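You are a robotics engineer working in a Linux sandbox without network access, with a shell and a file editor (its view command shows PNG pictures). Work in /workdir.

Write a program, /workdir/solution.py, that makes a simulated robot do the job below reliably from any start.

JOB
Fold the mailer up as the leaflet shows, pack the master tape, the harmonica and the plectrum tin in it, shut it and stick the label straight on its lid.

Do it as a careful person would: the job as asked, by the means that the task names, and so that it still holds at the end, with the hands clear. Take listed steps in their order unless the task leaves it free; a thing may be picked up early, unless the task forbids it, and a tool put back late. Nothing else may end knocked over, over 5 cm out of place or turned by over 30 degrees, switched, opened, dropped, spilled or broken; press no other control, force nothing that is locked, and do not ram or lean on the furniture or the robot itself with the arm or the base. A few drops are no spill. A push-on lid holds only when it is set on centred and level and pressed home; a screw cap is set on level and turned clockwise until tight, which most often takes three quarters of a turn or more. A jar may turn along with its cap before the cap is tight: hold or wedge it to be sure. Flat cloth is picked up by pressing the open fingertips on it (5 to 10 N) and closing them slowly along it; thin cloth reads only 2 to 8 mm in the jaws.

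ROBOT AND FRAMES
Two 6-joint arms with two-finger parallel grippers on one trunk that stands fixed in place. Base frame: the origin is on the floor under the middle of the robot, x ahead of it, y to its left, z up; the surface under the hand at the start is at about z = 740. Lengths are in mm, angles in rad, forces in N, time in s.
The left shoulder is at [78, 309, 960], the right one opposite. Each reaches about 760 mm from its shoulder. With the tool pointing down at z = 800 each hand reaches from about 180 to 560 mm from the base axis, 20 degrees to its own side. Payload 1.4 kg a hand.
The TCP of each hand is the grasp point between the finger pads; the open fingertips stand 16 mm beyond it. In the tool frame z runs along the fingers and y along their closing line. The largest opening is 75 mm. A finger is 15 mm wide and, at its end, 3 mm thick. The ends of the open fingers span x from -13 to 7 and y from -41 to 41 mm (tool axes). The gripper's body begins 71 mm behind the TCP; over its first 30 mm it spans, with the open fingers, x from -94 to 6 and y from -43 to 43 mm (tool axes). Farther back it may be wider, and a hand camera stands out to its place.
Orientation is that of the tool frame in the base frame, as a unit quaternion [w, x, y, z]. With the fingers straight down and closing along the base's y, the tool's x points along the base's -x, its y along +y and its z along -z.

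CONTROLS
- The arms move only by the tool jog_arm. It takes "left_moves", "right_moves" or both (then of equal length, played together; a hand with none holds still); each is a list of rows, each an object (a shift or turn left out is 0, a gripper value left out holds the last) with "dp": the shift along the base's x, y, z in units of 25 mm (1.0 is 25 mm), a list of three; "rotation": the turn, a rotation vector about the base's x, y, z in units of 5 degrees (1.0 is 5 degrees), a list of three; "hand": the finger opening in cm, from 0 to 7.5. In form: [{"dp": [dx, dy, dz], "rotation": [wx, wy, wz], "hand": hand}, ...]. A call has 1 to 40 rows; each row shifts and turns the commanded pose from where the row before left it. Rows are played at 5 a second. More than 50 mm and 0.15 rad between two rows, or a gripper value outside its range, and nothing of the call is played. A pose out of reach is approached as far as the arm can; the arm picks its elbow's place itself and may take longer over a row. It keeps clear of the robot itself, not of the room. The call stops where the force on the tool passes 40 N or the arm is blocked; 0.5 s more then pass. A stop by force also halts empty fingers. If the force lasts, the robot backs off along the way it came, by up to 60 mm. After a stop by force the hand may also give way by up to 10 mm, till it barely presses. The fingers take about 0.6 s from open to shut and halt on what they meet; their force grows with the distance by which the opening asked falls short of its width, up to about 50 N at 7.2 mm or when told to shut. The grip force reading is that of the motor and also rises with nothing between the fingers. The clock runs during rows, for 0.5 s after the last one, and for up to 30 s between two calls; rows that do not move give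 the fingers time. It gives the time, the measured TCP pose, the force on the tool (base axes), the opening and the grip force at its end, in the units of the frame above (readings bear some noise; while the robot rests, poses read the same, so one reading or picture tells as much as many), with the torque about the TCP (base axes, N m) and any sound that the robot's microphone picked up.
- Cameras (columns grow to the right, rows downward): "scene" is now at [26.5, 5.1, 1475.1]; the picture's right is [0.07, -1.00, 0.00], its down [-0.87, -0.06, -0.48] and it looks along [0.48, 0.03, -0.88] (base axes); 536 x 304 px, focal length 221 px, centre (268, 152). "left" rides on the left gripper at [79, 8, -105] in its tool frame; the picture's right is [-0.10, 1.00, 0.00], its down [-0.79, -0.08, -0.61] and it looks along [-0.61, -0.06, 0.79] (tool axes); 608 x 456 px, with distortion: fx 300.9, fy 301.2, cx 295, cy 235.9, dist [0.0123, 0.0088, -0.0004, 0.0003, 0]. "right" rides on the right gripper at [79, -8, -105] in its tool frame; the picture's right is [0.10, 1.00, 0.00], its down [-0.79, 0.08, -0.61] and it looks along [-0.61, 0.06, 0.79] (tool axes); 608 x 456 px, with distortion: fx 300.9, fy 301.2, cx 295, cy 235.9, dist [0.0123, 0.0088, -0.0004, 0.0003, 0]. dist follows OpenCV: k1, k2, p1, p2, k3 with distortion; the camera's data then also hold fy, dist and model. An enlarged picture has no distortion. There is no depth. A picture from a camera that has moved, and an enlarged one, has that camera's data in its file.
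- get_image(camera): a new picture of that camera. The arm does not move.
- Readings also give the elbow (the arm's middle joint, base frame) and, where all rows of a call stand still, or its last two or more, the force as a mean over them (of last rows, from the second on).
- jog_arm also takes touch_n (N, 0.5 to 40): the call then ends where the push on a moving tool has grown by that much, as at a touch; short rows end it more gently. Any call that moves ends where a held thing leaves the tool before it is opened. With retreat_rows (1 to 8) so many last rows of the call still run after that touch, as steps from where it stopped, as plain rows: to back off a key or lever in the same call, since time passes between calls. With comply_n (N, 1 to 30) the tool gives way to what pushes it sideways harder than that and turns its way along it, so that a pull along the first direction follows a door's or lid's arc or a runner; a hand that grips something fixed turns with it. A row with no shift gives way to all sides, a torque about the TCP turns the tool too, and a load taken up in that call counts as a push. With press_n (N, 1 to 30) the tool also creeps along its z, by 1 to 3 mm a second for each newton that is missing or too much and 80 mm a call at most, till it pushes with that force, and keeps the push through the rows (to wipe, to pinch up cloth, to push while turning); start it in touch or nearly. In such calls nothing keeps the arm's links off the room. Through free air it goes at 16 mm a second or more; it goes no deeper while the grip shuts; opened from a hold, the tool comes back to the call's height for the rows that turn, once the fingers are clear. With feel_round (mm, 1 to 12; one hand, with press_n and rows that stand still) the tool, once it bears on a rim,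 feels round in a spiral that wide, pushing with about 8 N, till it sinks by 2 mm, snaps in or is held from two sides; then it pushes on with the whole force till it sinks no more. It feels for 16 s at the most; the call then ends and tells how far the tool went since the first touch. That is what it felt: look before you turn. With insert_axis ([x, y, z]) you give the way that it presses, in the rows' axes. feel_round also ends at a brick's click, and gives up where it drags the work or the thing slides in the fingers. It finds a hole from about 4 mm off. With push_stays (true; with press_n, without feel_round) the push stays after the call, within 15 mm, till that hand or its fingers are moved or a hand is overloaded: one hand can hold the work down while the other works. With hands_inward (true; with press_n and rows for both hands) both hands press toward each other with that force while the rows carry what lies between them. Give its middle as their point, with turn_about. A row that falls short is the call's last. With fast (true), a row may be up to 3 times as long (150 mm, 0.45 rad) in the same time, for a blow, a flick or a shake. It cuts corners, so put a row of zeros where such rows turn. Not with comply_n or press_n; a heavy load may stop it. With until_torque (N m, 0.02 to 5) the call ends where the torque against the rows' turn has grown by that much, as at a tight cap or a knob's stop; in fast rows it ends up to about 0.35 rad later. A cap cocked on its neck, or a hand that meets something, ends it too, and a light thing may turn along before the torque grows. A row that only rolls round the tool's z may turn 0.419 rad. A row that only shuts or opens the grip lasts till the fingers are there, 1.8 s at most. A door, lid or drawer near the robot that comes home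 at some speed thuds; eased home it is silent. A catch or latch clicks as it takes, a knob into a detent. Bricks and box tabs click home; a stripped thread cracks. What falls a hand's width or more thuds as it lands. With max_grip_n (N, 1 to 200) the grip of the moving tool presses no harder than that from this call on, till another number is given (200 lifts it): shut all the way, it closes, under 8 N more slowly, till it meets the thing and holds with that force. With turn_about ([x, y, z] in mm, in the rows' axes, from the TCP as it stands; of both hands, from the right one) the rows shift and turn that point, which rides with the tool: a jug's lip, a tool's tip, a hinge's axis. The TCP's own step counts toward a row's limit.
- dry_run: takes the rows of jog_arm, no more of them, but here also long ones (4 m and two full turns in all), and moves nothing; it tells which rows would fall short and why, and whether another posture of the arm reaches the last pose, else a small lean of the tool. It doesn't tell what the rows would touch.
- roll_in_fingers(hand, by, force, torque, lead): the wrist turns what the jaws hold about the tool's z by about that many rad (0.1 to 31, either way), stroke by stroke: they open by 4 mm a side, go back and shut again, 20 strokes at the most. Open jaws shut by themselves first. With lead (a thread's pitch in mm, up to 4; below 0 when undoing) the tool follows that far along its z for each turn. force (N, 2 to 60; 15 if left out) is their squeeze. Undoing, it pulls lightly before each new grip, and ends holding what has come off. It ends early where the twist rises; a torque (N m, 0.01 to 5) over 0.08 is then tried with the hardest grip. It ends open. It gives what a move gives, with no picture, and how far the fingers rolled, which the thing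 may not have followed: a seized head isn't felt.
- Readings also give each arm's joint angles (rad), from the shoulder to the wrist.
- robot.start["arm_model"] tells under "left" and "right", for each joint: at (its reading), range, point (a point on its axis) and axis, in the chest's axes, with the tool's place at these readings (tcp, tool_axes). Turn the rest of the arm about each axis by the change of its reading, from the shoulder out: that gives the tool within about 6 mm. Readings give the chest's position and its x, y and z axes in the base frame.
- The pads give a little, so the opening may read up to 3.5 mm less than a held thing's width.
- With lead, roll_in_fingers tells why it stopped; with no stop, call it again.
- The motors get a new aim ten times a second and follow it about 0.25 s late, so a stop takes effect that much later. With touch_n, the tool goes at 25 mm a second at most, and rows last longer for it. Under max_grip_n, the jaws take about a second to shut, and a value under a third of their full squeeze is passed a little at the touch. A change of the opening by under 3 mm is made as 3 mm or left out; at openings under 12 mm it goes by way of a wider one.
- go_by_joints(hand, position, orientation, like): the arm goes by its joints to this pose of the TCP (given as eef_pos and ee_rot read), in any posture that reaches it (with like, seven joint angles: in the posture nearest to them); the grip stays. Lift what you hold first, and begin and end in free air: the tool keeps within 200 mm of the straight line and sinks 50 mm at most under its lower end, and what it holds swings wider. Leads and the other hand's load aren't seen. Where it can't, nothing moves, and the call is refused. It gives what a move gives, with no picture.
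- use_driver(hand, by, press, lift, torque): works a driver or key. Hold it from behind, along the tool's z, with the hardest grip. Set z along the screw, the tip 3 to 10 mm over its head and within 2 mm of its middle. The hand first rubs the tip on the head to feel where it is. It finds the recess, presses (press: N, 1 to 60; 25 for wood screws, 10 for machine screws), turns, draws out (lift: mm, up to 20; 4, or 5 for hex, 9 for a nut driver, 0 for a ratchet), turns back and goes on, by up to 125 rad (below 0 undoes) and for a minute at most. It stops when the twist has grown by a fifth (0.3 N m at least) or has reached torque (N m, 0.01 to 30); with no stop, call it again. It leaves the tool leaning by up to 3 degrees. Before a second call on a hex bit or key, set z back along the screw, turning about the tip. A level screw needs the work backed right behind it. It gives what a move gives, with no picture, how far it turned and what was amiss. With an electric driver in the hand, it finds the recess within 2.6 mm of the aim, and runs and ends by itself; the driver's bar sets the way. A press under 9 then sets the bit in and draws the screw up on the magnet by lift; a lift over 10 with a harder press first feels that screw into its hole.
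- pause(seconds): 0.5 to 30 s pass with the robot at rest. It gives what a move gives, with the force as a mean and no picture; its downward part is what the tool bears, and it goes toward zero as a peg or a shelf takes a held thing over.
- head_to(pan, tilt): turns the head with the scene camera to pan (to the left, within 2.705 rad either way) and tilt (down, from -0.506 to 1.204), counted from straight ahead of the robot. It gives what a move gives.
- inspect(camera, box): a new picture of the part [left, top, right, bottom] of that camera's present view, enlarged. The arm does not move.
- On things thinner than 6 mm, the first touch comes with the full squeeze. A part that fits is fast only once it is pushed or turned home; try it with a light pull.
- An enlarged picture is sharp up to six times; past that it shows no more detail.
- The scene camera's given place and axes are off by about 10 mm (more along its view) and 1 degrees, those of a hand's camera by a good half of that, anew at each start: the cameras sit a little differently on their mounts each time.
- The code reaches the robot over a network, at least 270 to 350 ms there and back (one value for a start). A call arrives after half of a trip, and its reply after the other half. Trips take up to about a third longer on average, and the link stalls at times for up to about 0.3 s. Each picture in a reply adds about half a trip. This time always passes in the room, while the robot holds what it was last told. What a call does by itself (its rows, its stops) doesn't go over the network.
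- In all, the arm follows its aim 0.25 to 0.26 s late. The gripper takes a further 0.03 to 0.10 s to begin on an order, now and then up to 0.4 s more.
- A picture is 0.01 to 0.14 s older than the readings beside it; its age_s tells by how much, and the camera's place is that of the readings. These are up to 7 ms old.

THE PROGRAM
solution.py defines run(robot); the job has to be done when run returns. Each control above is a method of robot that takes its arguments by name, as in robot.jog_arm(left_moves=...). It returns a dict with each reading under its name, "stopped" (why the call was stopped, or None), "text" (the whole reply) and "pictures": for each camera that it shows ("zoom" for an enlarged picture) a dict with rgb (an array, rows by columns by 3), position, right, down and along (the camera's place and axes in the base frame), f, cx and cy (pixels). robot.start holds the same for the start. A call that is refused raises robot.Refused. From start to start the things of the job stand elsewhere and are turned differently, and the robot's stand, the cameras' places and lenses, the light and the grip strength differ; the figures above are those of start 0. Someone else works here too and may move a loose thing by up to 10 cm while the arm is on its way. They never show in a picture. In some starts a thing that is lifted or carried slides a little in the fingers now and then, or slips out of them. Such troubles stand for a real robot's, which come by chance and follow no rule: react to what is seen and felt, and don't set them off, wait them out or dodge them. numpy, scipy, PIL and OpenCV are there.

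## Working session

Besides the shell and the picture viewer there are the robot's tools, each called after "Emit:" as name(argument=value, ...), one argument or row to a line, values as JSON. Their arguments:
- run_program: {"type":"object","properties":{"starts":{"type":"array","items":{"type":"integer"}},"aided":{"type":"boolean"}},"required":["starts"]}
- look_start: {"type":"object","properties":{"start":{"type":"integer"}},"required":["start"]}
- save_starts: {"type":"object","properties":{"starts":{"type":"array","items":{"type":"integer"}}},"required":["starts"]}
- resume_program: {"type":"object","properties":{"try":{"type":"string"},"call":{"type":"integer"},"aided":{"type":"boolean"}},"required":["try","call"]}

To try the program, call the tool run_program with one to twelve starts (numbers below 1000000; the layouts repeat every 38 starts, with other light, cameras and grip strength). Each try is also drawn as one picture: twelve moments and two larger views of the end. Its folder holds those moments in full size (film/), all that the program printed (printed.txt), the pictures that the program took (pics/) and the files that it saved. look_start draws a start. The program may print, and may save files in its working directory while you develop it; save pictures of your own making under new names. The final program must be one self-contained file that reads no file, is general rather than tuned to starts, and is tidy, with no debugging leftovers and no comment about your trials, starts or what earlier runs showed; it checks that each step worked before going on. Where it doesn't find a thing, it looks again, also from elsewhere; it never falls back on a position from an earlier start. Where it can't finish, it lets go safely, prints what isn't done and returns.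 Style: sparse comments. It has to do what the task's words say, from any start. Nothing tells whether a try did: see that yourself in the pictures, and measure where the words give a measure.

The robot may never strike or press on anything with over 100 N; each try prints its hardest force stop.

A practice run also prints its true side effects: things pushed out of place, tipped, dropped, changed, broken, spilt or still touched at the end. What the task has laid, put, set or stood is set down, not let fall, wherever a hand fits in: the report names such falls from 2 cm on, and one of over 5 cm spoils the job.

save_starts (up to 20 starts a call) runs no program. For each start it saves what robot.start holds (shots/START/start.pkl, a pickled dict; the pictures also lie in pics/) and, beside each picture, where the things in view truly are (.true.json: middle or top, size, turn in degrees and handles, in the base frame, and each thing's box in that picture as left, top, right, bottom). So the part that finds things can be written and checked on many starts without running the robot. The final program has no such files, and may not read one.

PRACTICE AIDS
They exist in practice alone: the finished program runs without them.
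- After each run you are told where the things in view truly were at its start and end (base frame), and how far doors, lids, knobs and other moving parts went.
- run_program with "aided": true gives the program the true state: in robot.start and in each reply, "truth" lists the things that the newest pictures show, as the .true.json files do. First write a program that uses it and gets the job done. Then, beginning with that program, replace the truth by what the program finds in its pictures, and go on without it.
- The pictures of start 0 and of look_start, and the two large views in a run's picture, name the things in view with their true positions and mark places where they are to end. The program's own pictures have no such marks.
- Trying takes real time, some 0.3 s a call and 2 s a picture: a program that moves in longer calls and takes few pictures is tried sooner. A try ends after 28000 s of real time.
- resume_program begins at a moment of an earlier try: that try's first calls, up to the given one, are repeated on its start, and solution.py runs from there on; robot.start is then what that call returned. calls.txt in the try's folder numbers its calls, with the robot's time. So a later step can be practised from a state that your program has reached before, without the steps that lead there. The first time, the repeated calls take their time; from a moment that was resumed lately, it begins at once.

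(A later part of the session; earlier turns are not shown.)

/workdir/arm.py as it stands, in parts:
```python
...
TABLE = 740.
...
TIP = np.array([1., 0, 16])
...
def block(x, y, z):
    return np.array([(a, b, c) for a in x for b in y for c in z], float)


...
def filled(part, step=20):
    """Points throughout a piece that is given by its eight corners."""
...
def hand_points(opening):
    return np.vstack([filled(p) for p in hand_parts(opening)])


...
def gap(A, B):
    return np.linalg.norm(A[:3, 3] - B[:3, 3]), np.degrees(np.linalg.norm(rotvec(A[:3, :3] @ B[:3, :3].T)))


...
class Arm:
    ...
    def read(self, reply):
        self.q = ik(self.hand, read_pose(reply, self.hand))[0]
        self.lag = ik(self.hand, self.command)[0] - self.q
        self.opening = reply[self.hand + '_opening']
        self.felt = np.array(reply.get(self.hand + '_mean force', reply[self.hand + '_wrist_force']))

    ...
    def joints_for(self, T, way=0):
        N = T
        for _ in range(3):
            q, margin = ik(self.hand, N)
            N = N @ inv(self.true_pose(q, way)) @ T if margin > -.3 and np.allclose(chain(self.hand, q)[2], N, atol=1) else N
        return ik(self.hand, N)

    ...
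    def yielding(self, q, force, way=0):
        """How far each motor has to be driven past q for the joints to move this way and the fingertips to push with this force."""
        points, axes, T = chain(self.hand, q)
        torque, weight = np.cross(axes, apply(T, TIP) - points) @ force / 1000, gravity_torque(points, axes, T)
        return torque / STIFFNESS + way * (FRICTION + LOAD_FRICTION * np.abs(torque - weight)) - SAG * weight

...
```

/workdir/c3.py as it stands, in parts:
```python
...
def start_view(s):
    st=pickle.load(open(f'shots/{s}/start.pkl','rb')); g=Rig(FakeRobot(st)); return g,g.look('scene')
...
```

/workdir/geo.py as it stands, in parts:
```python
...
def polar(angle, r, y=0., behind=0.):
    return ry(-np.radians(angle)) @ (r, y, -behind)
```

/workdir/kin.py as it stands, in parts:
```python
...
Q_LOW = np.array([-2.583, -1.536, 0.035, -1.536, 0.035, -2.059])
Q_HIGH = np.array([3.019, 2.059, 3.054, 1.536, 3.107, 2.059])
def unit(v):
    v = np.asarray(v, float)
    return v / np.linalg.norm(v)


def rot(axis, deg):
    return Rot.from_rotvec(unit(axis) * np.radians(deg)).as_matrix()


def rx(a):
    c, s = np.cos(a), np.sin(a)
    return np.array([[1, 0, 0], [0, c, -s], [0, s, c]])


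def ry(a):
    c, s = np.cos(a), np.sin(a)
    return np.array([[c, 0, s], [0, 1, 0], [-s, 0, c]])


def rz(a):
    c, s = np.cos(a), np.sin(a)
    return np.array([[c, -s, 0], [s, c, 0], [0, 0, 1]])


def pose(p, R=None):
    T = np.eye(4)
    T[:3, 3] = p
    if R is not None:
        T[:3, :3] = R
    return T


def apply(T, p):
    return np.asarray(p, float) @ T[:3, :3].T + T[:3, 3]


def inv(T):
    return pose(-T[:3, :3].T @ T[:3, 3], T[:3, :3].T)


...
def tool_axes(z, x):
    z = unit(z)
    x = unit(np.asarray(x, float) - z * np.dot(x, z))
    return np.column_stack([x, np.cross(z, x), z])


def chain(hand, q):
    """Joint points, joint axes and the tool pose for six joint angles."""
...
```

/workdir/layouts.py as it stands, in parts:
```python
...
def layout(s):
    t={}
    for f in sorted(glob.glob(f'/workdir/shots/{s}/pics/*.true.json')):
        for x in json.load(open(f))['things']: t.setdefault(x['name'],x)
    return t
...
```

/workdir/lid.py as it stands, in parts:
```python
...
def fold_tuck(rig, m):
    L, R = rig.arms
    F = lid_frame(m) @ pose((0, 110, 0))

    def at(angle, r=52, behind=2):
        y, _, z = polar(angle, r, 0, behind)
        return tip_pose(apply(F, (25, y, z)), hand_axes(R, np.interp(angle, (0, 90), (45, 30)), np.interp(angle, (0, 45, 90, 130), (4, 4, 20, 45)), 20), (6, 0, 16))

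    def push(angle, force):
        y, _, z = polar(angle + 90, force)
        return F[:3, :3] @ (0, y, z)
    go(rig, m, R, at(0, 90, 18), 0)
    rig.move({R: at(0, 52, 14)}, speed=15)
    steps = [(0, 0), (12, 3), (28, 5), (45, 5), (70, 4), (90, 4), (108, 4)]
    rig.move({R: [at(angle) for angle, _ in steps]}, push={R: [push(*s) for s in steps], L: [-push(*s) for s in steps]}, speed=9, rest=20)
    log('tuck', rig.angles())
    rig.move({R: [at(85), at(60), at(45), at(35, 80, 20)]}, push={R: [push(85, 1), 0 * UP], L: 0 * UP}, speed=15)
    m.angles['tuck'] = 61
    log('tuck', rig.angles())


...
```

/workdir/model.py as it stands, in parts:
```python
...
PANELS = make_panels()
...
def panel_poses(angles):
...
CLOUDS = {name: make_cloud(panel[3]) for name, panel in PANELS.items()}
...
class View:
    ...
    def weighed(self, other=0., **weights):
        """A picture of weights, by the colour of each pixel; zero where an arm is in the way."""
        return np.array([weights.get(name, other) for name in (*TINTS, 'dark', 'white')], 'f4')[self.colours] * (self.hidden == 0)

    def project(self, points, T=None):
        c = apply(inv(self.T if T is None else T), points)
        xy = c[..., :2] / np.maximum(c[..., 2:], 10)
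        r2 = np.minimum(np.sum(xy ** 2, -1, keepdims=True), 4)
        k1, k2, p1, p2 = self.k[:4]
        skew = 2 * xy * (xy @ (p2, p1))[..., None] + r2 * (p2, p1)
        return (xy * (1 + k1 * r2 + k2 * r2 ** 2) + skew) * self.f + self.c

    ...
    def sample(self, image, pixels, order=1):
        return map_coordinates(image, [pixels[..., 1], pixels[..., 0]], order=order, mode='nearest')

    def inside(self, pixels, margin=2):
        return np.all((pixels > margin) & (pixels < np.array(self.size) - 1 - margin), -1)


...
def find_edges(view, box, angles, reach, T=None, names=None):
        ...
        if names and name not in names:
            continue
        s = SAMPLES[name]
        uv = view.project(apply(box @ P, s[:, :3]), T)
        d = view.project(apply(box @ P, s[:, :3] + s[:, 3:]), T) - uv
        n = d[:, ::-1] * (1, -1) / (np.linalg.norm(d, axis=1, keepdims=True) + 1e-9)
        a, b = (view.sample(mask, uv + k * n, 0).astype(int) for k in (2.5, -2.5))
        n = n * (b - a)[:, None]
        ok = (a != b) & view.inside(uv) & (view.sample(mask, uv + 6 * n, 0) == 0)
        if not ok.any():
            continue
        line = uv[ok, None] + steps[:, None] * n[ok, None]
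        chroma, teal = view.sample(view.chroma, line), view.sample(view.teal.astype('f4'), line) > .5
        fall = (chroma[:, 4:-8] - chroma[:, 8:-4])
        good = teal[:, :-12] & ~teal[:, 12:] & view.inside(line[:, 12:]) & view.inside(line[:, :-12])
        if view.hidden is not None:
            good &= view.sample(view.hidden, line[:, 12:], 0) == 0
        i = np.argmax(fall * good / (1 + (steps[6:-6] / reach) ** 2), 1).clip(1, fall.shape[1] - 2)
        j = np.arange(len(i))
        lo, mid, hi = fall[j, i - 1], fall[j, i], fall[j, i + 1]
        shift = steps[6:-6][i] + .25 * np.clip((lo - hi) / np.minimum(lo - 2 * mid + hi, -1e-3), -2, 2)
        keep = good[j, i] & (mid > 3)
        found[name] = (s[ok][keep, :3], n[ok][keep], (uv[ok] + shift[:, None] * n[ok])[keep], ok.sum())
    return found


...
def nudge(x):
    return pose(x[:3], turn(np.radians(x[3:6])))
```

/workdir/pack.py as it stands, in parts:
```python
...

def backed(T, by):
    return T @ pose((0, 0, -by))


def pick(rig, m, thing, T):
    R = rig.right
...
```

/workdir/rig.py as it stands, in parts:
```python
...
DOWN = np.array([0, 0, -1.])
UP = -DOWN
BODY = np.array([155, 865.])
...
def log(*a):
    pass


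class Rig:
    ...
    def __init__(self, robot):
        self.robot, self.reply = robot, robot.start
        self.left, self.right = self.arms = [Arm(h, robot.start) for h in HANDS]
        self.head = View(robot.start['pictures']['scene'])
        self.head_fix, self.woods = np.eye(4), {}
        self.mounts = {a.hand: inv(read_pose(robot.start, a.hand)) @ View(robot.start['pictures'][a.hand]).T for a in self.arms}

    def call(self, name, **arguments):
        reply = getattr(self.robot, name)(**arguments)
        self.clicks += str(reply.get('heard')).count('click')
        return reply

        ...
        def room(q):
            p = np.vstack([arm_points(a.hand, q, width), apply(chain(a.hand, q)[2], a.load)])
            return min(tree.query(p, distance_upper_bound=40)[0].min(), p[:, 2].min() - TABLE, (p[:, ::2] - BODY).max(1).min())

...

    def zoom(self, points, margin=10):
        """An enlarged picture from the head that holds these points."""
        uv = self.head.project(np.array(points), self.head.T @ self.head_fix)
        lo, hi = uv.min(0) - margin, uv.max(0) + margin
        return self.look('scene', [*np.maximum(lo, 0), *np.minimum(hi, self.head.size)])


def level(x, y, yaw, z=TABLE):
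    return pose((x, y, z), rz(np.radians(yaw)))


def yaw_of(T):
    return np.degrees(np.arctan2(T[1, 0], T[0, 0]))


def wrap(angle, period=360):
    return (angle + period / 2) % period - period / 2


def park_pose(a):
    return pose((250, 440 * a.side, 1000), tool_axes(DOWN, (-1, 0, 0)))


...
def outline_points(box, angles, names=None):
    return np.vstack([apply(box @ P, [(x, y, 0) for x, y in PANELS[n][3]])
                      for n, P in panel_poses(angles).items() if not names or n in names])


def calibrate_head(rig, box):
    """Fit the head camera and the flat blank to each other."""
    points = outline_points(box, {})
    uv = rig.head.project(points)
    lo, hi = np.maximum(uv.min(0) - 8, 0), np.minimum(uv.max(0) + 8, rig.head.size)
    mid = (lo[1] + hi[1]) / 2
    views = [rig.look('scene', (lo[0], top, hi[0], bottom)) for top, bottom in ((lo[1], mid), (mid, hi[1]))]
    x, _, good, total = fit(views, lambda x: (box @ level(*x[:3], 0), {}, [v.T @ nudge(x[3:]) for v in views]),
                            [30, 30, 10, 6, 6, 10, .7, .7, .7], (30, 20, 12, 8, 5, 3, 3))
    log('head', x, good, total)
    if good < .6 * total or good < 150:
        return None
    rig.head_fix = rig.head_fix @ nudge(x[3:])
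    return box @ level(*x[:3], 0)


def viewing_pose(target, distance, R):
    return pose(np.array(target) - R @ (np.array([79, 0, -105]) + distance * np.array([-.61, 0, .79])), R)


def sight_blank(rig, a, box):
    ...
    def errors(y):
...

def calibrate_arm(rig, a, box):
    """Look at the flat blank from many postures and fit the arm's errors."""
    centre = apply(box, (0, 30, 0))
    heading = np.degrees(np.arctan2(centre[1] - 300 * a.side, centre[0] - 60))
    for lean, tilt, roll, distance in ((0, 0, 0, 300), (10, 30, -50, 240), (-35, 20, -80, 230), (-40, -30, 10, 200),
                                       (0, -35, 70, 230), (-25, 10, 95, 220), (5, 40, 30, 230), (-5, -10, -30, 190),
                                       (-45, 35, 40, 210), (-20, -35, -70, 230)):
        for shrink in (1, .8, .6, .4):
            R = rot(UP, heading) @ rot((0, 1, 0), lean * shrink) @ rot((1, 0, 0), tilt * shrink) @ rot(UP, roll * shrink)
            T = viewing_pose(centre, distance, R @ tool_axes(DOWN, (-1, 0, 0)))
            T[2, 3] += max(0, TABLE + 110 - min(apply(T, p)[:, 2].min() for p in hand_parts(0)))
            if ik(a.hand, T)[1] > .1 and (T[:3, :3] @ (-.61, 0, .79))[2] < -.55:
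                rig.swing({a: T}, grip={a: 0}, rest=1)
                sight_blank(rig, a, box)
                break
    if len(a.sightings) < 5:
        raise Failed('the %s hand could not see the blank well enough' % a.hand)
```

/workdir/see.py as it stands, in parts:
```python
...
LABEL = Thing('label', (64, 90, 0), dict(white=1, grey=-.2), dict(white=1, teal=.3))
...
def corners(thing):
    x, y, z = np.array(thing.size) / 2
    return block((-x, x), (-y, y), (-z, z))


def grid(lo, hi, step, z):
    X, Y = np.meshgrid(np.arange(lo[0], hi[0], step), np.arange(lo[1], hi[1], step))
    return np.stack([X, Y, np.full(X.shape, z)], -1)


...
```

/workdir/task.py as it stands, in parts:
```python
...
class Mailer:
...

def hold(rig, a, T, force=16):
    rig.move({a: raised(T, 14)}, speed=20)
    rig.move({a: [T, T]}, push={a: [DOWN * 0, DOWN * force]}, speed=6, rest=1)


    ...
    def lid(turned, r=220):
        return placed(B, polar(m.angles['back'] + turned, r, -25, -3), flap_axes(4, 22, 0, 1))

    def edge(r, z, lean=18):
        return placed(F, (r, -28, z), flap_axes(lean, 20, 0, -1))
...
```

View /workdir/view/a.png

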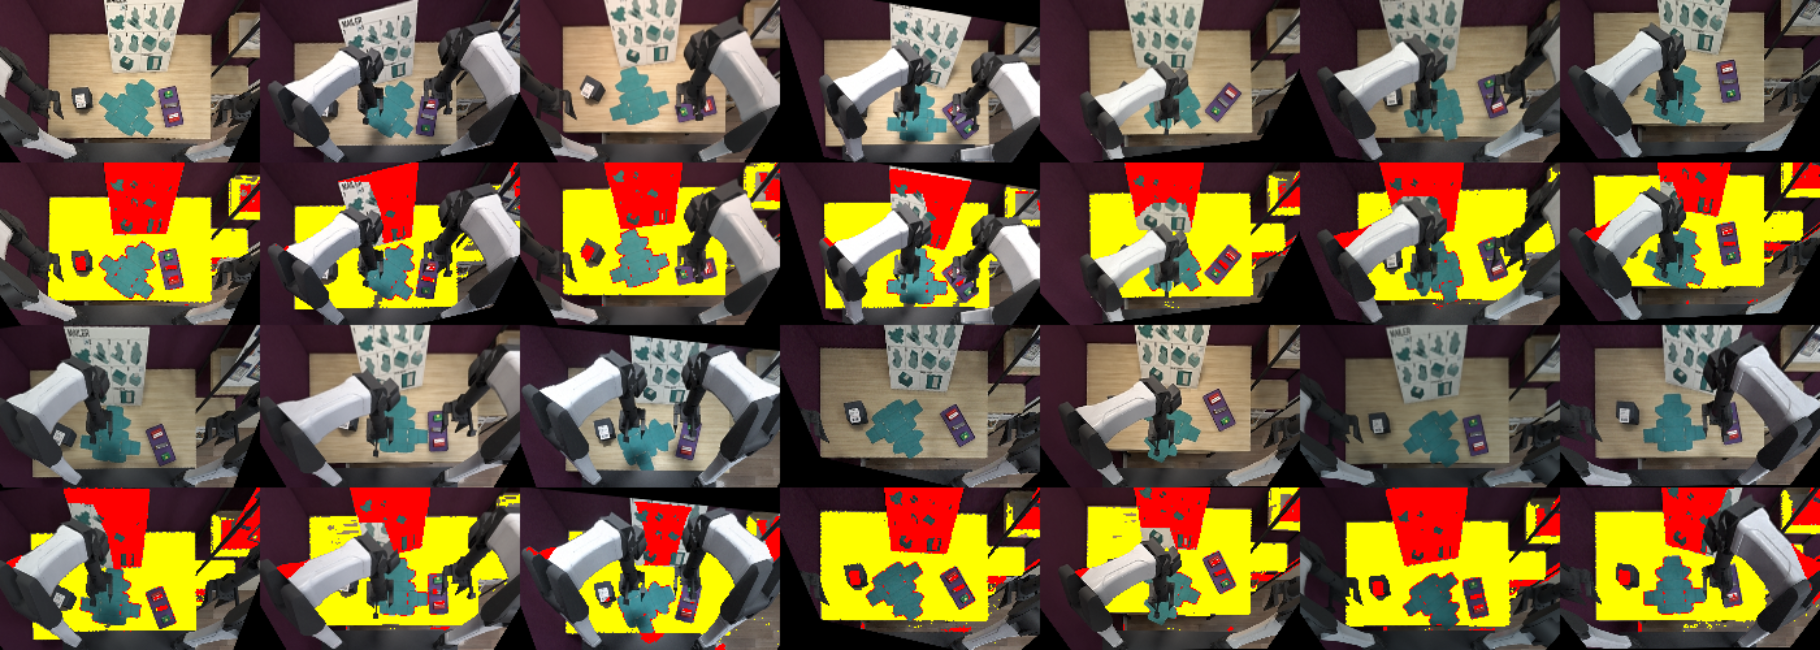

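```bash
cd /workdir && mkdir -p bak1 && cp kin.py model.py arm.py rig.py geo.py see.py task.py lid.py pack.py label.py bak1/ && python3 - <<'E'
import re
s=open('rig.py').read()
i=s.index('def level(x, y, yaw'); head=s[:i]
s=head+'''def level(x, y, yaw, z=TABLE):
    return pose((x, y, z), rz(np.radians(yaw)))


def yaw_of(T):
    return np.degrees(np.arctan2(T[1, 0], T[0, 0]))


def wrap(angle, period=360):
    return (angle + period / 2) % period - period / 2


def park_pose(a):
    return pose((250, 420 * a.side, 1000), tool_axes(DOWN, (-1, 0, 0)))
'''
old=open('bak1/rig.py').read()
cal=old[old.index('def calibrate_head'):]
s=s.replace('''        self.head_fix, self.woods = np.eye(4), {}
''','''        self.head_fix, self.woods, self.things = np.eye(4), {}, {}
''')
s=s.replace('''    def zoom(self''','''    def turn_head(self, pan, tilt):
        self.call('head_to', pan=pan, tilt=tilt)
        self.head = self.look('scene')
        return self.head

    def zoom(self''')
s=s.replace("uv = self.head.project(np.array(points), self.head.T @ self.head_fix)","uv = self.head.project(np.array(points))")
open('rig.py','w').write(s)
cal=cal.replace('''def calibrate_head(rig, box):
    """Fit the head camera and the flat blank to each other."""
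    points = outline_points(box, {})
    uv = rig.head.project(points)
''','''def calibrate_head(rig, m):
    """Fit the head camera and the flat blank to each other."""
    box, uv = m.T, rig.head.project(m.points())
''').replace('''        return None
    rig.head_fix = rig.head_fix @ nudge(x[3:])
    return box @ level(*x[:3], 0)
''','''        return False
    rig.head_fix, rig.head.T, m.T = rig.head_fix @ nudge(x[3:]), rig.head.T @ nudge(x[3:]), box @ level(*x[:3], 0)
    return True
''')
cal=cal[:cal.index('def calibrate_arm')]+'''def calibrate_arm(rig, m, a):
    """Look at the flat blank from many postures and fit the arm's errors."""
    centre, tree = apply(m.T, (0, 30, 0)), cKDTree(obstacles(rig))
    heading = np.degrees(np.arctan2(centre[1] - 300 * a.side, centre[0] - 60))
    a.sightings = []
    for lean, tilt, roll, distance in ((0, 0, 0, 300), (10, 30, -50, 240), (-35, 20, -80, 230), (-40, -30, 10, 200),
                                       (0, -35, 70, 230), (-25, 10, 95, 220), (5, 40, 30, 230), (-5, -10, -30, 190),
                                       (-45, 35, 40, 210), (-20, -35, -70, 230)):
        for shrink in (1, .8, .6, .4):
            R = rot(UP, heading) @ rot((0, 1, 0), lean * shrink) @ rot((1, 0, 0), tilt * shrink) @ rot(UP, roll * shrink)
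            T = viewing_pose(centre, distance, R @ tool_axes(DOWN, (-1, 0, 0)))
            T[2, 3] += max(0, TABLE + 110 - apply(T, hand_points(0))[:, 2].min())
            if room_at(tree, a, T, margin=30) > 15 and (T[:3, :3] @ (-.61, 0, .79))[2] < -.55:
                go(rig, m, a, T, 0, rest=1)
                sight_blank(rig, a, m.T)
                break
    go(rig, m, a, park_pose(a), rest=1)
    return len(a.sightings) >= 5
'''
open('cal.py','w').write('from plan import *\n\n\n'+cal)

t=open('task.py').read()
i=t.index('def hold(rig')
open('task.py','w').write('from cal import *\n\n\n'+t[i:])
s=open('model.py').read()
s=s.replace("ok = (a != b) & view.inside(uv) & (view.sample(mask, uv + 6 * n, 0) == 0)","ok = (a != b) & view.inside(uv) & (view.sample(mask, uv + 6 * n, 0) == 0) & (view.sample(view.hidden, uv, 0) == 0)")
s=s.replace('''        if view.hidden is not None:
            good &= view.sample(view.hidden, line[:, 12:], 0) == 0
''','''        good &= view.sample(view.hidden, line[:, 12:], 0) == 0
''')
open('model.py','w').write(s)
E
cat > room.py <<'E'
from see import *

MIDDLE = np.array([450., 0])


class Mailer:
    def __init__(self, T, angles=()):
        self.T, self.angles = T, dict(angles)

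    def outlines(self):
        return [apply(self.T @ P, [(x, y, 0) for x, y in PANELS[n][3]]) for n, P in panel_poses(self.angles).items()]

    def points(self):
        return np.vstack(self.outlines())

    def cloud(self):
        return np.vstack([apply(self.T @ P, CLOUDS[n]) for n, P in panel_poses(self.angles).items()])


def teal_score(view):
    return (2 * view.teal.astype('f4') - 1) * (view.hidden == 0)


def seek(view, m, reach, turn):
    """Coarse search for the mailer in its present shape; returns the share of it that shows teal."""
    step, n, eye = 5, 90, view.T[:3, 3]
    points = grid(m.T[:2, 3] - reach - n * step, m.T[:2, 3] + reach + n * step, step, TABLE)
    uv = view.project(points)
    score = (view.sample(teal_score(view), uv) * view.inside(uv)).astype('f4')
    best = (-9,)
    for yaw in yaw_of(m.T) + np.arange(-turn, turn + 1, 4):
        shape = np.zeros((2 * n + 1, 2 * n + 1), np.uint8)
        for p in Mailer(level(*m.T[:2, 3], yaw), m.angles).outlines():
            shadow = eye + (p - eye) * (TABLE - eye[2]) / (p[:, 2:] - eye[2]) - m.T[:3, 3]
            cv2.fillPoly(shape, [np.round((shadow[:, :2] / step + n) * 8).astype(np.int32)], 1, shift=3)
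        _, value, _, (i, j) = cv2.minMaxLoc(cv2.matchTemplate(score, shape.astype('f4'), cv2.TM_CCORR))
        best = max(best, (value / shape.sum(), *points[j + n, i + n, :2], yaw))
    m.T = level(*best[1:])
    return best[0]


def find_table(view):
    """The frame of the table top and its extents."""
    tint = np.abs(view.tint - view.wood)
    wood = (tint[..., 0] < .14) & (tint[..., 1] < .035) & (tint[..., 2] < .45)
    score = np.where(wood, 1, view.weighed(-.7, teal=0, white=0, purple=0)).astype('f4')
    cells, best = grid((-450, -1100), (800, 1100), 10, 0), (-1e9,)
    for yaw in range(-20, 21, 2):
        uv = view.project(apply(level(*MIDDLE, yaw), cells))
        S = view.sample(score, uv) * view.inside(uv) - .01
        ends = [(c.argmin() + 1, c.argmax()) for c in (S[70:150].sum(0).cumsum(), S[:, 35:85].sum(1).cumsum())]
        (x0, x1), (y0, y1) = ends = [(c[:k].argmin() + 1, k + c[k:].argmax()) for c, k in ((S[70:150].sum(0).cumsum(), 45), (S[:, 35:85].sum(1).cumsum(), 110))]
        best = max(best, (S[y0:y1, x0:x1].sum(), yaw, *cells[y0, x0, :2], *cells[y1, x1, :2]))
    return level(*MIDDLE, best[1]), np.array(best[2:4]), np.array(best[4:])


def find_leaflet(view):
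    points = grid((300, -600), (1000, 600), 10, TABLE)
    uv = view.project(points)
    white = (view.sample(view.weighed(white=1), uv) > .5) & view.inside(uv)
    _, parts, stats, _ = cv2.connectedComponentsWithStats(cv2.morphologyEx(white.astype(np.uint8), cv2.MORPH_OPEN, np.ones((2, 2))))
    leaflet = np.isin(parts, 1 + np.flatnonzero(stats[1:, cv2.CC_STAT_AREA] > 200))
    front = points[leaflet & (leaflet.cumsum(1) < 3)]
    return np.vstack([front + (z / 6, 0, z) for z in range(0, 400, 15)])


def survey(rig, view):
    frame, lo, hi = rig.table = find_table(view)
    sides = [((hi[0], hi[0] + 1), (lo[1], hi[1]))] + [((lo[0], hi[0]), (y, y + 1)) for y in (lo[1] - 30, hi[1])]
    rig.things['walls'] = apply(frame, np.vstack([filled(block(x, y, (0, 600)), 30)[::1] for x, y in sides]))
    rig.things['leaflet'] = find_leaflet(view)


def on_table(rig, points):
    """How far the points lie inside the table's edge."""
    frame, lo, hi = rig.table
    p = apply(inv(frame), points)[..., :2]
    return np.minimum(p - lo, hi - p).min(-1)


def solid(T, x, y, height):
    return apply(level(*T[:2, 3], yaw_of(T)), filled(block(x, y, (0, height)), 10))


def note_tray(rig, T):
    rig.tray, rig.things['tray'] = T, solid(T, (-70, 70), (-150, 150), 22)


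def note_label(rig, T):
    rig.label = T if T[0, 1] > 0 else T @ level(0, 0, 180, 0)
    rig.things['feeder'] = np.vstack([solid(rig.label, (-60, 60), (-20, 98), 75), apply(rig.label, filled(corners(LABEL), 10))])


def obstacles(rig, *without):
    return np.vstack([np.zeros((0, 3))] + [p for name, p in rig.things.items() if name not in without])
E
cat > plan.py <<'E'
from room import *
from copy import copy
from itertools import product

ROOM = 25
PRESS_SPOTS = np.array([(x * s, y, 2) for s in (-1, 1) for x, y in ((210, -33), (210, 33), (160, -38), (160, 38), (112, -90), (112, 90),
                                                                     (112, 190), (42, 280), (45, -108), (50, 220), (60, 0), (50, 120))])


def hand_axes(a, out=0, near=0, spin=0):
    """Fingers down, camera toward the robot; then spun, leaned toward the robot and leaned to the arm's own side."""
    out, near, spin = np.radians([out * a.side, near, spin * a.side])
    return rx(-out) @ ry(-near) @ rz(-spin) @ tool_axes(DOWN, (-1, 0, 0))


def tip_pose(point, R, tip=TIP):
    return pose(np.array(point, float) - R @ tip, R)


def raised(T, by):
    return pose(UP * by) @ T


def backed(T, by):
    return T @ pose((0, 0, -by))


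def go(rig, m, a, T, opening=None, **options):
    rig.travel(a, T, np.vstack([m.cloud(), obstacles(rig)]), opening, **options)


def stand_by(rig, m, *arms):
    for a in arms or rig.arms:
        go(rig, m, a, tip_pose((270, 270 * a.side, TABLE + 190), hand_axes(a, 10, 0, 50)), rest=1)


def room_at(tree, a, T, opening=0, push=0 * UP, margin=0):
    """The least room in mm that a hand has: to things, to the robot's body and, at 3 mm a degree, to the joints' limits."""
    q, play = a.joints_for(T)
    u, hand = q + a.yielding(q, push), hand_points(round(opening))
    return min(3 * np.degrees(min(play, (u - Q_LOW).min(), (Q_HIGH - u).min())),
               (apply(chain(a.hand, u)[2], hand)[:, ::2] - BODY).max(1).min() + 12,
               tree.query(apply(T, hand), distance_upper_bound=ROOM + margin)[0].min() - margin)


class Cramped(Exception):
    pass


class Phantom(Arm):
    at = property(lambda self: self.aim)


class Rehearsal:
    """Stands in for the rig: moves nothing, and keeps the least room that a piece of work leaves."""

    def __init__(self, rig, m, tree, needed):
        vars(self).update(vars(rig), things=dict(rig.things), m=m, tree=tree, needed=needed, room=ROOM)
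        self.left, self.right = self.arms = [copy(a) for a in rig.arms]
        for a in self.arms:
            a.__class__ = Phantom

    def angles(self): return ''
    def zoom(self, *a, **k): pass
    look = show = watch = zoom

    def note(self, room):
        self.room = min(self.room, room)
        if self.room <= self.needed:
            raise Cramped

    def move(self, goals, grip=None, push=None, **_):
        for a, opening in (grip or {}).items():
            self.grip(a, np.max(opening))
        for a, poses in goals.items():
            poses, pushes = np.reshape(poses, (-1, 4, 4)), np.reshape((push or {}).get(a, a.push), (-1, 3))
            for i, T in enumerate(poses):
                a.aim, a.push = T, pushes[min(i, len(pushes) - 1)]
                self.note(room_at(self.tree, a, T, a.opening, a.push))

    def travel(self, a, goal, _, opening=None, **__):
        self.move({a: goal}, {a: a.opening if opening is None else opening}, {a: 0 * UP})

    def lead(self, a, steps, **_):
        self.move({a: [T for T, _ in steps]}, push={a: [F for _, F in steps]})

    def grip(self, a, opening, *_, **__):
        a.opening = opening


def choose(rig, m, work, options, without=()):
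    """Rehearse the work for (cost, arguments) options; returns the arguments that leave most room for their cost, and that room."""
    tree, best = cKDTree(obstacles(rig, *without)), (-np.inf, None, None)
    for cost, arguments in sorted(options, key=lambda o: o[0]):
        if ROOM - cost <= best[0]:
            break
        trial = Rehearsal(rig, Mailer(m.T, m.angles), tree, best[0] + cost)
        try:
            work(trial, trial.m, *arguments)
            best = (trial.room - cost, arguments, trial.room)
        except Cramped:
            pass
    return best[1:]


def places(x, y, yaw):
    return [(np.linalg.norm((dx, dy / 2, 4 * turn)) / 8, level(x + dx, y + dy, yaw + turn))
            for dx, dy, turn in product(range(-45, 46, 15), range(-160, 161, 20), (-10, -5, 0, 5, 10))]


def place_for(rig, m, usual, *steps):
    """Where near its usual place the mailer should stand for these steps."""
    def work(rig, m, T):
        m.T = T
        rig.note(on_table(rig, T[:3, 3]) - 40)
        rig.note(rig.tree.query(m.cloud()[::2], distance_upper_bound=ROOM)[0].min() + 5)
        for step in steps:
            step(rig, m)
    (T,), room = choose(rig, m, work, [(cost, (T,)) for cost, T in places(*usual)])
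    log('place', usual, T[:2, 3], yaw_of(T), 'room', room)
    return T


def slide_path(rig, m, goal):
    """Poses that lead the mailer to the goal, turning it about its middle, clear of the things round it."""
    shape = apply(inv(m.T), m.cloud())[::3]
    middle, tree = shape.mean(0) * (1, 1, 0), cKDTree(obstacles(rig, 'walls'))
    ends, paths = [apply(T, middle)[:2] for T in (m.T, goal)], []
    least = wrap(yaw_of(goal) - yaw_of(m.T))
    for turn in (least, least - 360 * np.sign(least))[:1 + (abs(least) > 100)]:
        yaws = yaw_of(m.T) + np.linspace(0, turn, int(max(abs(turn) / 9, gap(goal, m.T)[0] / 30)) + 3)

        def poses(x):
            return [level(*p, yaw) @ pose(-middle) for p, yaw in zip([*x.reshape(-1, 2), ends[1]], yaws[1:])]

        def costs(x):
            near = [np.maximum(22 - tree.query(apply(T, shape), distance_upper_bound=22)[0], 0) for T in poses(x)]
            return np.r_[np.diff([ends[0], *x.reshape(-1, 2), ends[1]], axis=0).ravel(), np.linalg.norm(near, axis=1)]
        result = least_squares(costs, np.linspace(*ends, len(yaws))[1:-1].ravel(), diff_step=3e-3, max_nfev=8)
        paths.append((result.cost + 20 * abs(turn), poses(result.x)))
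    return min(paths, key=lambda p: p[0])[1]


def pressing(a, p):
    return tip_pose(p, hand_axes(a, 20, np.clip((np.hypot(p[0] - 60, p[1] - 300 * a.side) - 400) / 4, 0, 33)))


def press_spots(rig, m, path, spots):
    """How much of the path two fingertips can lead the mailer in one go, and where on it they press for that."""
    tree = cKDTree(obstacles(rig))
    tracks = np.array([apply(T, spots) for T in (m.T, *path[:7])])
    fits = {a: np.minimum.accumulate([[min(room_at(tree, a, pressing(a, p), 0, 7 * DOWN), on_table(rig, p) - 10) for p in track] for track in tracks])
            for a in rig.arms}
    apart = np.minimum.accumulate(tracks[:, :, None, 1] - tracks[:, None, :, 1])
    span = np.linalg.norm(spots[:, None] - spots, axis=2)
    worth = np.minimum(np.minimum(fits[rig.left][:, :, None], fits[rig.right][:, None]), np.minimum(apart - 110, 15)) * 20 + span + apart / 3
    worth[0] = -np.inf
    n, i, j = np.unravel_index((worth + 40 * np.arange(len(worth))[:, None, None]).argmax(), worth.shape)
    log('spots', n, len(path), spots[i], spots[j], fits[rig.left][n, i], fits[rig.right][n, j], apart[n, i, j])
    return path[:n], {rig.left: spots[i], rig.right: spots[j]}


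def drag(rig, m, path, spots, force=7, mu=.5):
    """Slide the mailer over the table under two fingertips."""
    tips = {a: np.array([apply(B, spots[a]) for B in (m.T, *path)]) for a in rig.arms}
    poses = {a: [pressing(a, p) for p in tips[a]] for a in rig.arms}
    ways = {a: [unit(d + 1e-6) for d in np.gradient(tips[a], axis=0)] for a in rig.arms}
    rig.move({a: raised(p[0], 14) for a, p in poses.items()}, speed=20)
    rig.move({a: [p[0]] * 2 for a, p in poses.items()}, push={a: [DOWN * 0, DOWN * force] for a in rig.arms}, speed=6, rest=1)
    rig.move(poses, push={a: force * (DOWN + mu * np.array(ways[a])) for a in rig.arms}, speed=9, rest=2)
    m.T = path[-1]
    rig.move({a: [raised(p[-1], z) for z in (0, 6, 70)] for a, p in poses.items()}, push={a: [DOWN * 2, DOWN * 0] for a in rig.arms}, speed=20)
E
python3 - <<'E'
import re
s=open('/workdir/room.py').read()
s=s.replace("        ends = [(c.argmin() + 1, c.argmax()) for c in (S[70:150].sum(0).cumsum(), S[:, 35:85].sum(1).cumsum())]\n","").replace("(x0, x1), (y0, y1) = ends = [(c[:k].argmin() + 1, k + c[k:].argmax()) for c, k in ((S[70:150].sum(0).cumsum(), 45), (S[:, 35:85].sum(1).cumsum(), 110))]","sums = (S[70:150].sum(0).cumsum(), 45), (S[:, 35:85].sum(1).cumsum(), 110)\n        (x0, x1), (y0, y1) = [(c[:k].argmin() + 1, k + c[k:].argmax()) for c, k in sums]").replace(", 30)[::1] for",", 30) for")
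open('/workdir/room.py','w').write(s)
s=open('/workdir/pack.py').read()
s=s.replace('''def backed(T, by):
    return T @ pose((0, 0, -by))


''','')
open('/workdir/pack.py','w').write(s)
s=open('/workdir/lid.py').read()
s=s.replace('''    def at(angle, r=52, behind=2):
        y, _, z = polar(angle, r, 0, behind)
        return tip_pose(apply(F, (25, y, z))''','''    def at(angle, r=52, behind=2, x=25):
        y, _, z = polar(angle, r, 0, behind)
        return tip_pose(apply(F, (x, y, z))''').replace("go(rig, m, R, at(0, 90, 18), 0)","go(rig, m, R, at(0, 58, 15, 105), 0)")
open('/workdir/lid.py','w').write(s)
E
cat > c4.py <<'E'
from c3 import *
from plan import *
import time
tiles=[]
for s in range(38):
    g,v=start_view(s); t0=time.time(); survey(g,v); F,lo,hi=g.table; t1=time.time()
    m=Mailer(level(*MIDDLE,0)); sh=seek(v,m,300,180); t=layout(s).get('mailer')
    lf=g.things['leaflet']
    print(s,'table',round(yaw_of(F)),lo+MIDDLE,hi+MIDDLE,'leaf',lf[lf[:,0].argmin(),:2] if len(lf) else None,len(lf),'seek %.2f'%sh,m.T[:2,3]-t['centre'][:2],round(wrap(yaw_of(m.T)-t['yaw'])),'%.1f %.1f'%(t1-t0,time.time()-t1))
E
python3 c4.py
```

```text
0 table 0 [ 240. -900.] [1020.  610.] leaf [ 760. -270.] 2700 seek 0.78 [ 3. -7.] -3 0.2 0.2
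1 table 0 [ 280. -710.] [1100.  630.] leaf [ 820. -180.] 2673 seek 0.83 [ 2. -9.] 1 0.1 0.2
2 table 0 [  180. -1090.] [960. 720.] leaf [690.  20.] 1566 seek 0.59 [-10.   7.] 1 0.1 0.3
3 table 20 [450.   0.] [450.   0.] leaf [ 730. -130.] 2592 seek 0.69 [13. -5.] -5 0.1 0.2
4 table 0 [ 280. -650.] [1100.  660.] leaf [790. 140.] 2565 seek 0.73 [ -1. -17.] 0 0.1 0.3
5 table 0 [ 280. -910.] [1090.  630.] leaf [850. -70.] 1107 seek 0.35 [ 2. -8.] -1 0.1 0.3
6 table 0 [  190. -1030.] [980. 640.] leaf [ 640. -260.] 1512 seek 0.42 [1. 9.] 0 0.1 0.3
7 table 0 [ 220. -580.] [990. 700.] leaf [770. -20.] 918 seek 0.46 [-14. -18.] -2 0.1 0.3
8 table 0 [ 270. -880.] [1050.  600.] leaf None 0 seek 0.19 [-15.  34.] 3 0.1 0.3
9 table 0 [ 200. -670.] [980. 640.] leaf [740. -40.] 1782 seek 0.20 [ 9. 15.] -1 0.1 0.3
10 table 2 [ 250. -970.] [1070.  530.] leaf [ 780. -170.] 783 seek 0.44 [21.  0.] 2 0.1 0.3
11 table 0 [  170. -1020.] [950. 630.] leaf [ 690. -120.] 1782 seek 0.56 [-16.  13.] 0 0.1 0.3
12 table 0 [ 350. -870.] [1190.  710.] leaf None 0 seek 0.33 [23. 11.] 1 0.2 0.3
13 table 0 [ 210. -900.] [1020.  580.] leaf None 0 seek 0.32 [21. -3.] 0 0.1 0.2
14 table -2 [ 200. -900.] [950. 770.] leaf [680.  80.] 1755 seek 0.46 [7. 7.] 2 0.1 0.3
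15 table 0 [ 220. -910.] [1000.  580.] leaf [750.  60.] 2673 seek 0.79 [-13.   6.] 0 0.1 0.3
16 table 0 [ 240. -910.] [1060.  600.] leaf [ 810. -100.] 1566 seek 0.52 [16.  4.] 0 0.1 0.2
17 table 0 [ 230. -860.] [1000.  650.] leaf [ 750. -240.] 2673 seek 0.53 [-9. -3.] -2 0.1 0.2
18 table 0 [ 180. -650.] [730. 540.] leaf [ 710. -140.] 1674 seek 0.57 [-4. -1.] -4 0.1 0.2
19 table 0 [ 210. -830.] [990. 670.] leaf [690.  30.] 1188 seek 0.57 [ 25. -10.] 1 0.1 0.2
20 table 0 [ 280. -880.] [1100.  680.] leaf [ 800. -270.] 2646 seek 0.92 [ 1. 23.] 0 0.1 0.2
21 table 0 [ 190. -590.] [980. 650.] leaf [ 720. -210.] 2781 seek 0.72 [-2. 11.] 2 0.1 0.3
22 table 0 [ 310. -900.] [1130.  630.] leaf [ 830. -150.] 1296 seek 0.24 [2. 4.] 2 0.1 0.3
23 table 0 [ 230. -920.] [1020.  580.] leaf [ 740. -150.] 2619 seek 0.73 [-8.  1.] 0 0.1 0.3
24 table 0 [ 240. -890.] [1030.  640.] leaf [710. 160.] 2754 seek 0.81 [ 0. 11.] 3 0.1 0.3
25 table 20 [450.   0.] [450. 130.] leaf [ 840. -120.] 1431 seek 0.39 [ 1. 11.] 0 0.1 0.3
26 table 0 [ 280. -870.] [1100.  710.] leaf [800. -80.] 1620 seek 0.89 [ 6. 13.] -1 0.1 0.3
27 table 0 [ 200. -920.] [940. 620.] leaf [ 680. -210.] 1242 seek 0.40 [15.  1.] -3 0.1 0.3
28 table -2 [ 200. -610.] [1010.  750.] leaf [680. -50.] 1377 seek 0.46 [10. -1.] -1 0.1 0.3
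29 table 0 [ 240. -960.] [1060.  600.] leaf [800. -60.] 1836 seek 0.37 [ 9. 12.] -2 0.1 0.3
30 table 0 [ 190. -800.] [920. 660.] leaf [ 670. -110.] 1080 seek 0.39 [ 0. -7.] 1 0.1 0.3
31 table -2 [ 250. -670.] [1080.  620.] leaf [ 760. -120.] 1674 seek 0.52 [26. -1.] -1 0.1 0.2
32 table -2 [ 230. -990.] [1020.  520.] leaf [ 740. -210.] 2646 seek 0.82 [ -8. -15.] -2 0.1 0.2
33 table -2 [ 210. -920.] [1020.  580.] leaf [720. 140.] 2727 seek 0.75 [-16.  20.] 1 0.1 0.3
34 table 0 [ 290. -870.] [1080.  670.] leaf None 0 seek 0.17 [13.  4.] -1 0.1 0.2
35 table 0 [  200. -1000.] [980. 500.] leaf [ 740. -320.] 2754 seek 0.71 [  3. -18.] -3 0.1 0.2
36 table -20 [  270. -1090.] [630. 710.] leaf [830. -90.] 1755 seek 0.33 [-2. 13.] -3 0.1 0.2
37 table 0 [ 290. -990.] [1100.  530.] leaf [830. -90.] 2133 seek 0.48 [12.  6.] 1 0.1 0.2
```

```bash
cd /workdir && cat > c5.py <<'E'
from c3 import *
from plan import *
ims=[]
for s in (3,25,36,18,35,12):
    g,v=start_view(s); tint=np.abs(v.tint-v.wood); print(s,v.wood*100)
    wood=(tint[...,0]<.14)&(tint[...,1]<.035)&(tint[...,2]<.45)
    o=v.rgb.copy(); o[wood]=(255,255,0); o[v.hidden>0]//=2; ims.append(np.vstack([v.rgb,o]))
cv2.imwrite('view/a.png',np.vstack([np.hstack(ims[:3]),np.hstack(ims[3:])])[...,::-1])
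E
python3 c5.py
```

```text
3 [ 27.8  -0.4 467.3]
25 [ 25.8   2.4 477. ]
36 [ 40.1   4.4 479.3]
18 [ 20.4   4.5 502.5]
35 [ 29.    3.8 487.8]
12 [ 28.9   6.4 488.9]
```

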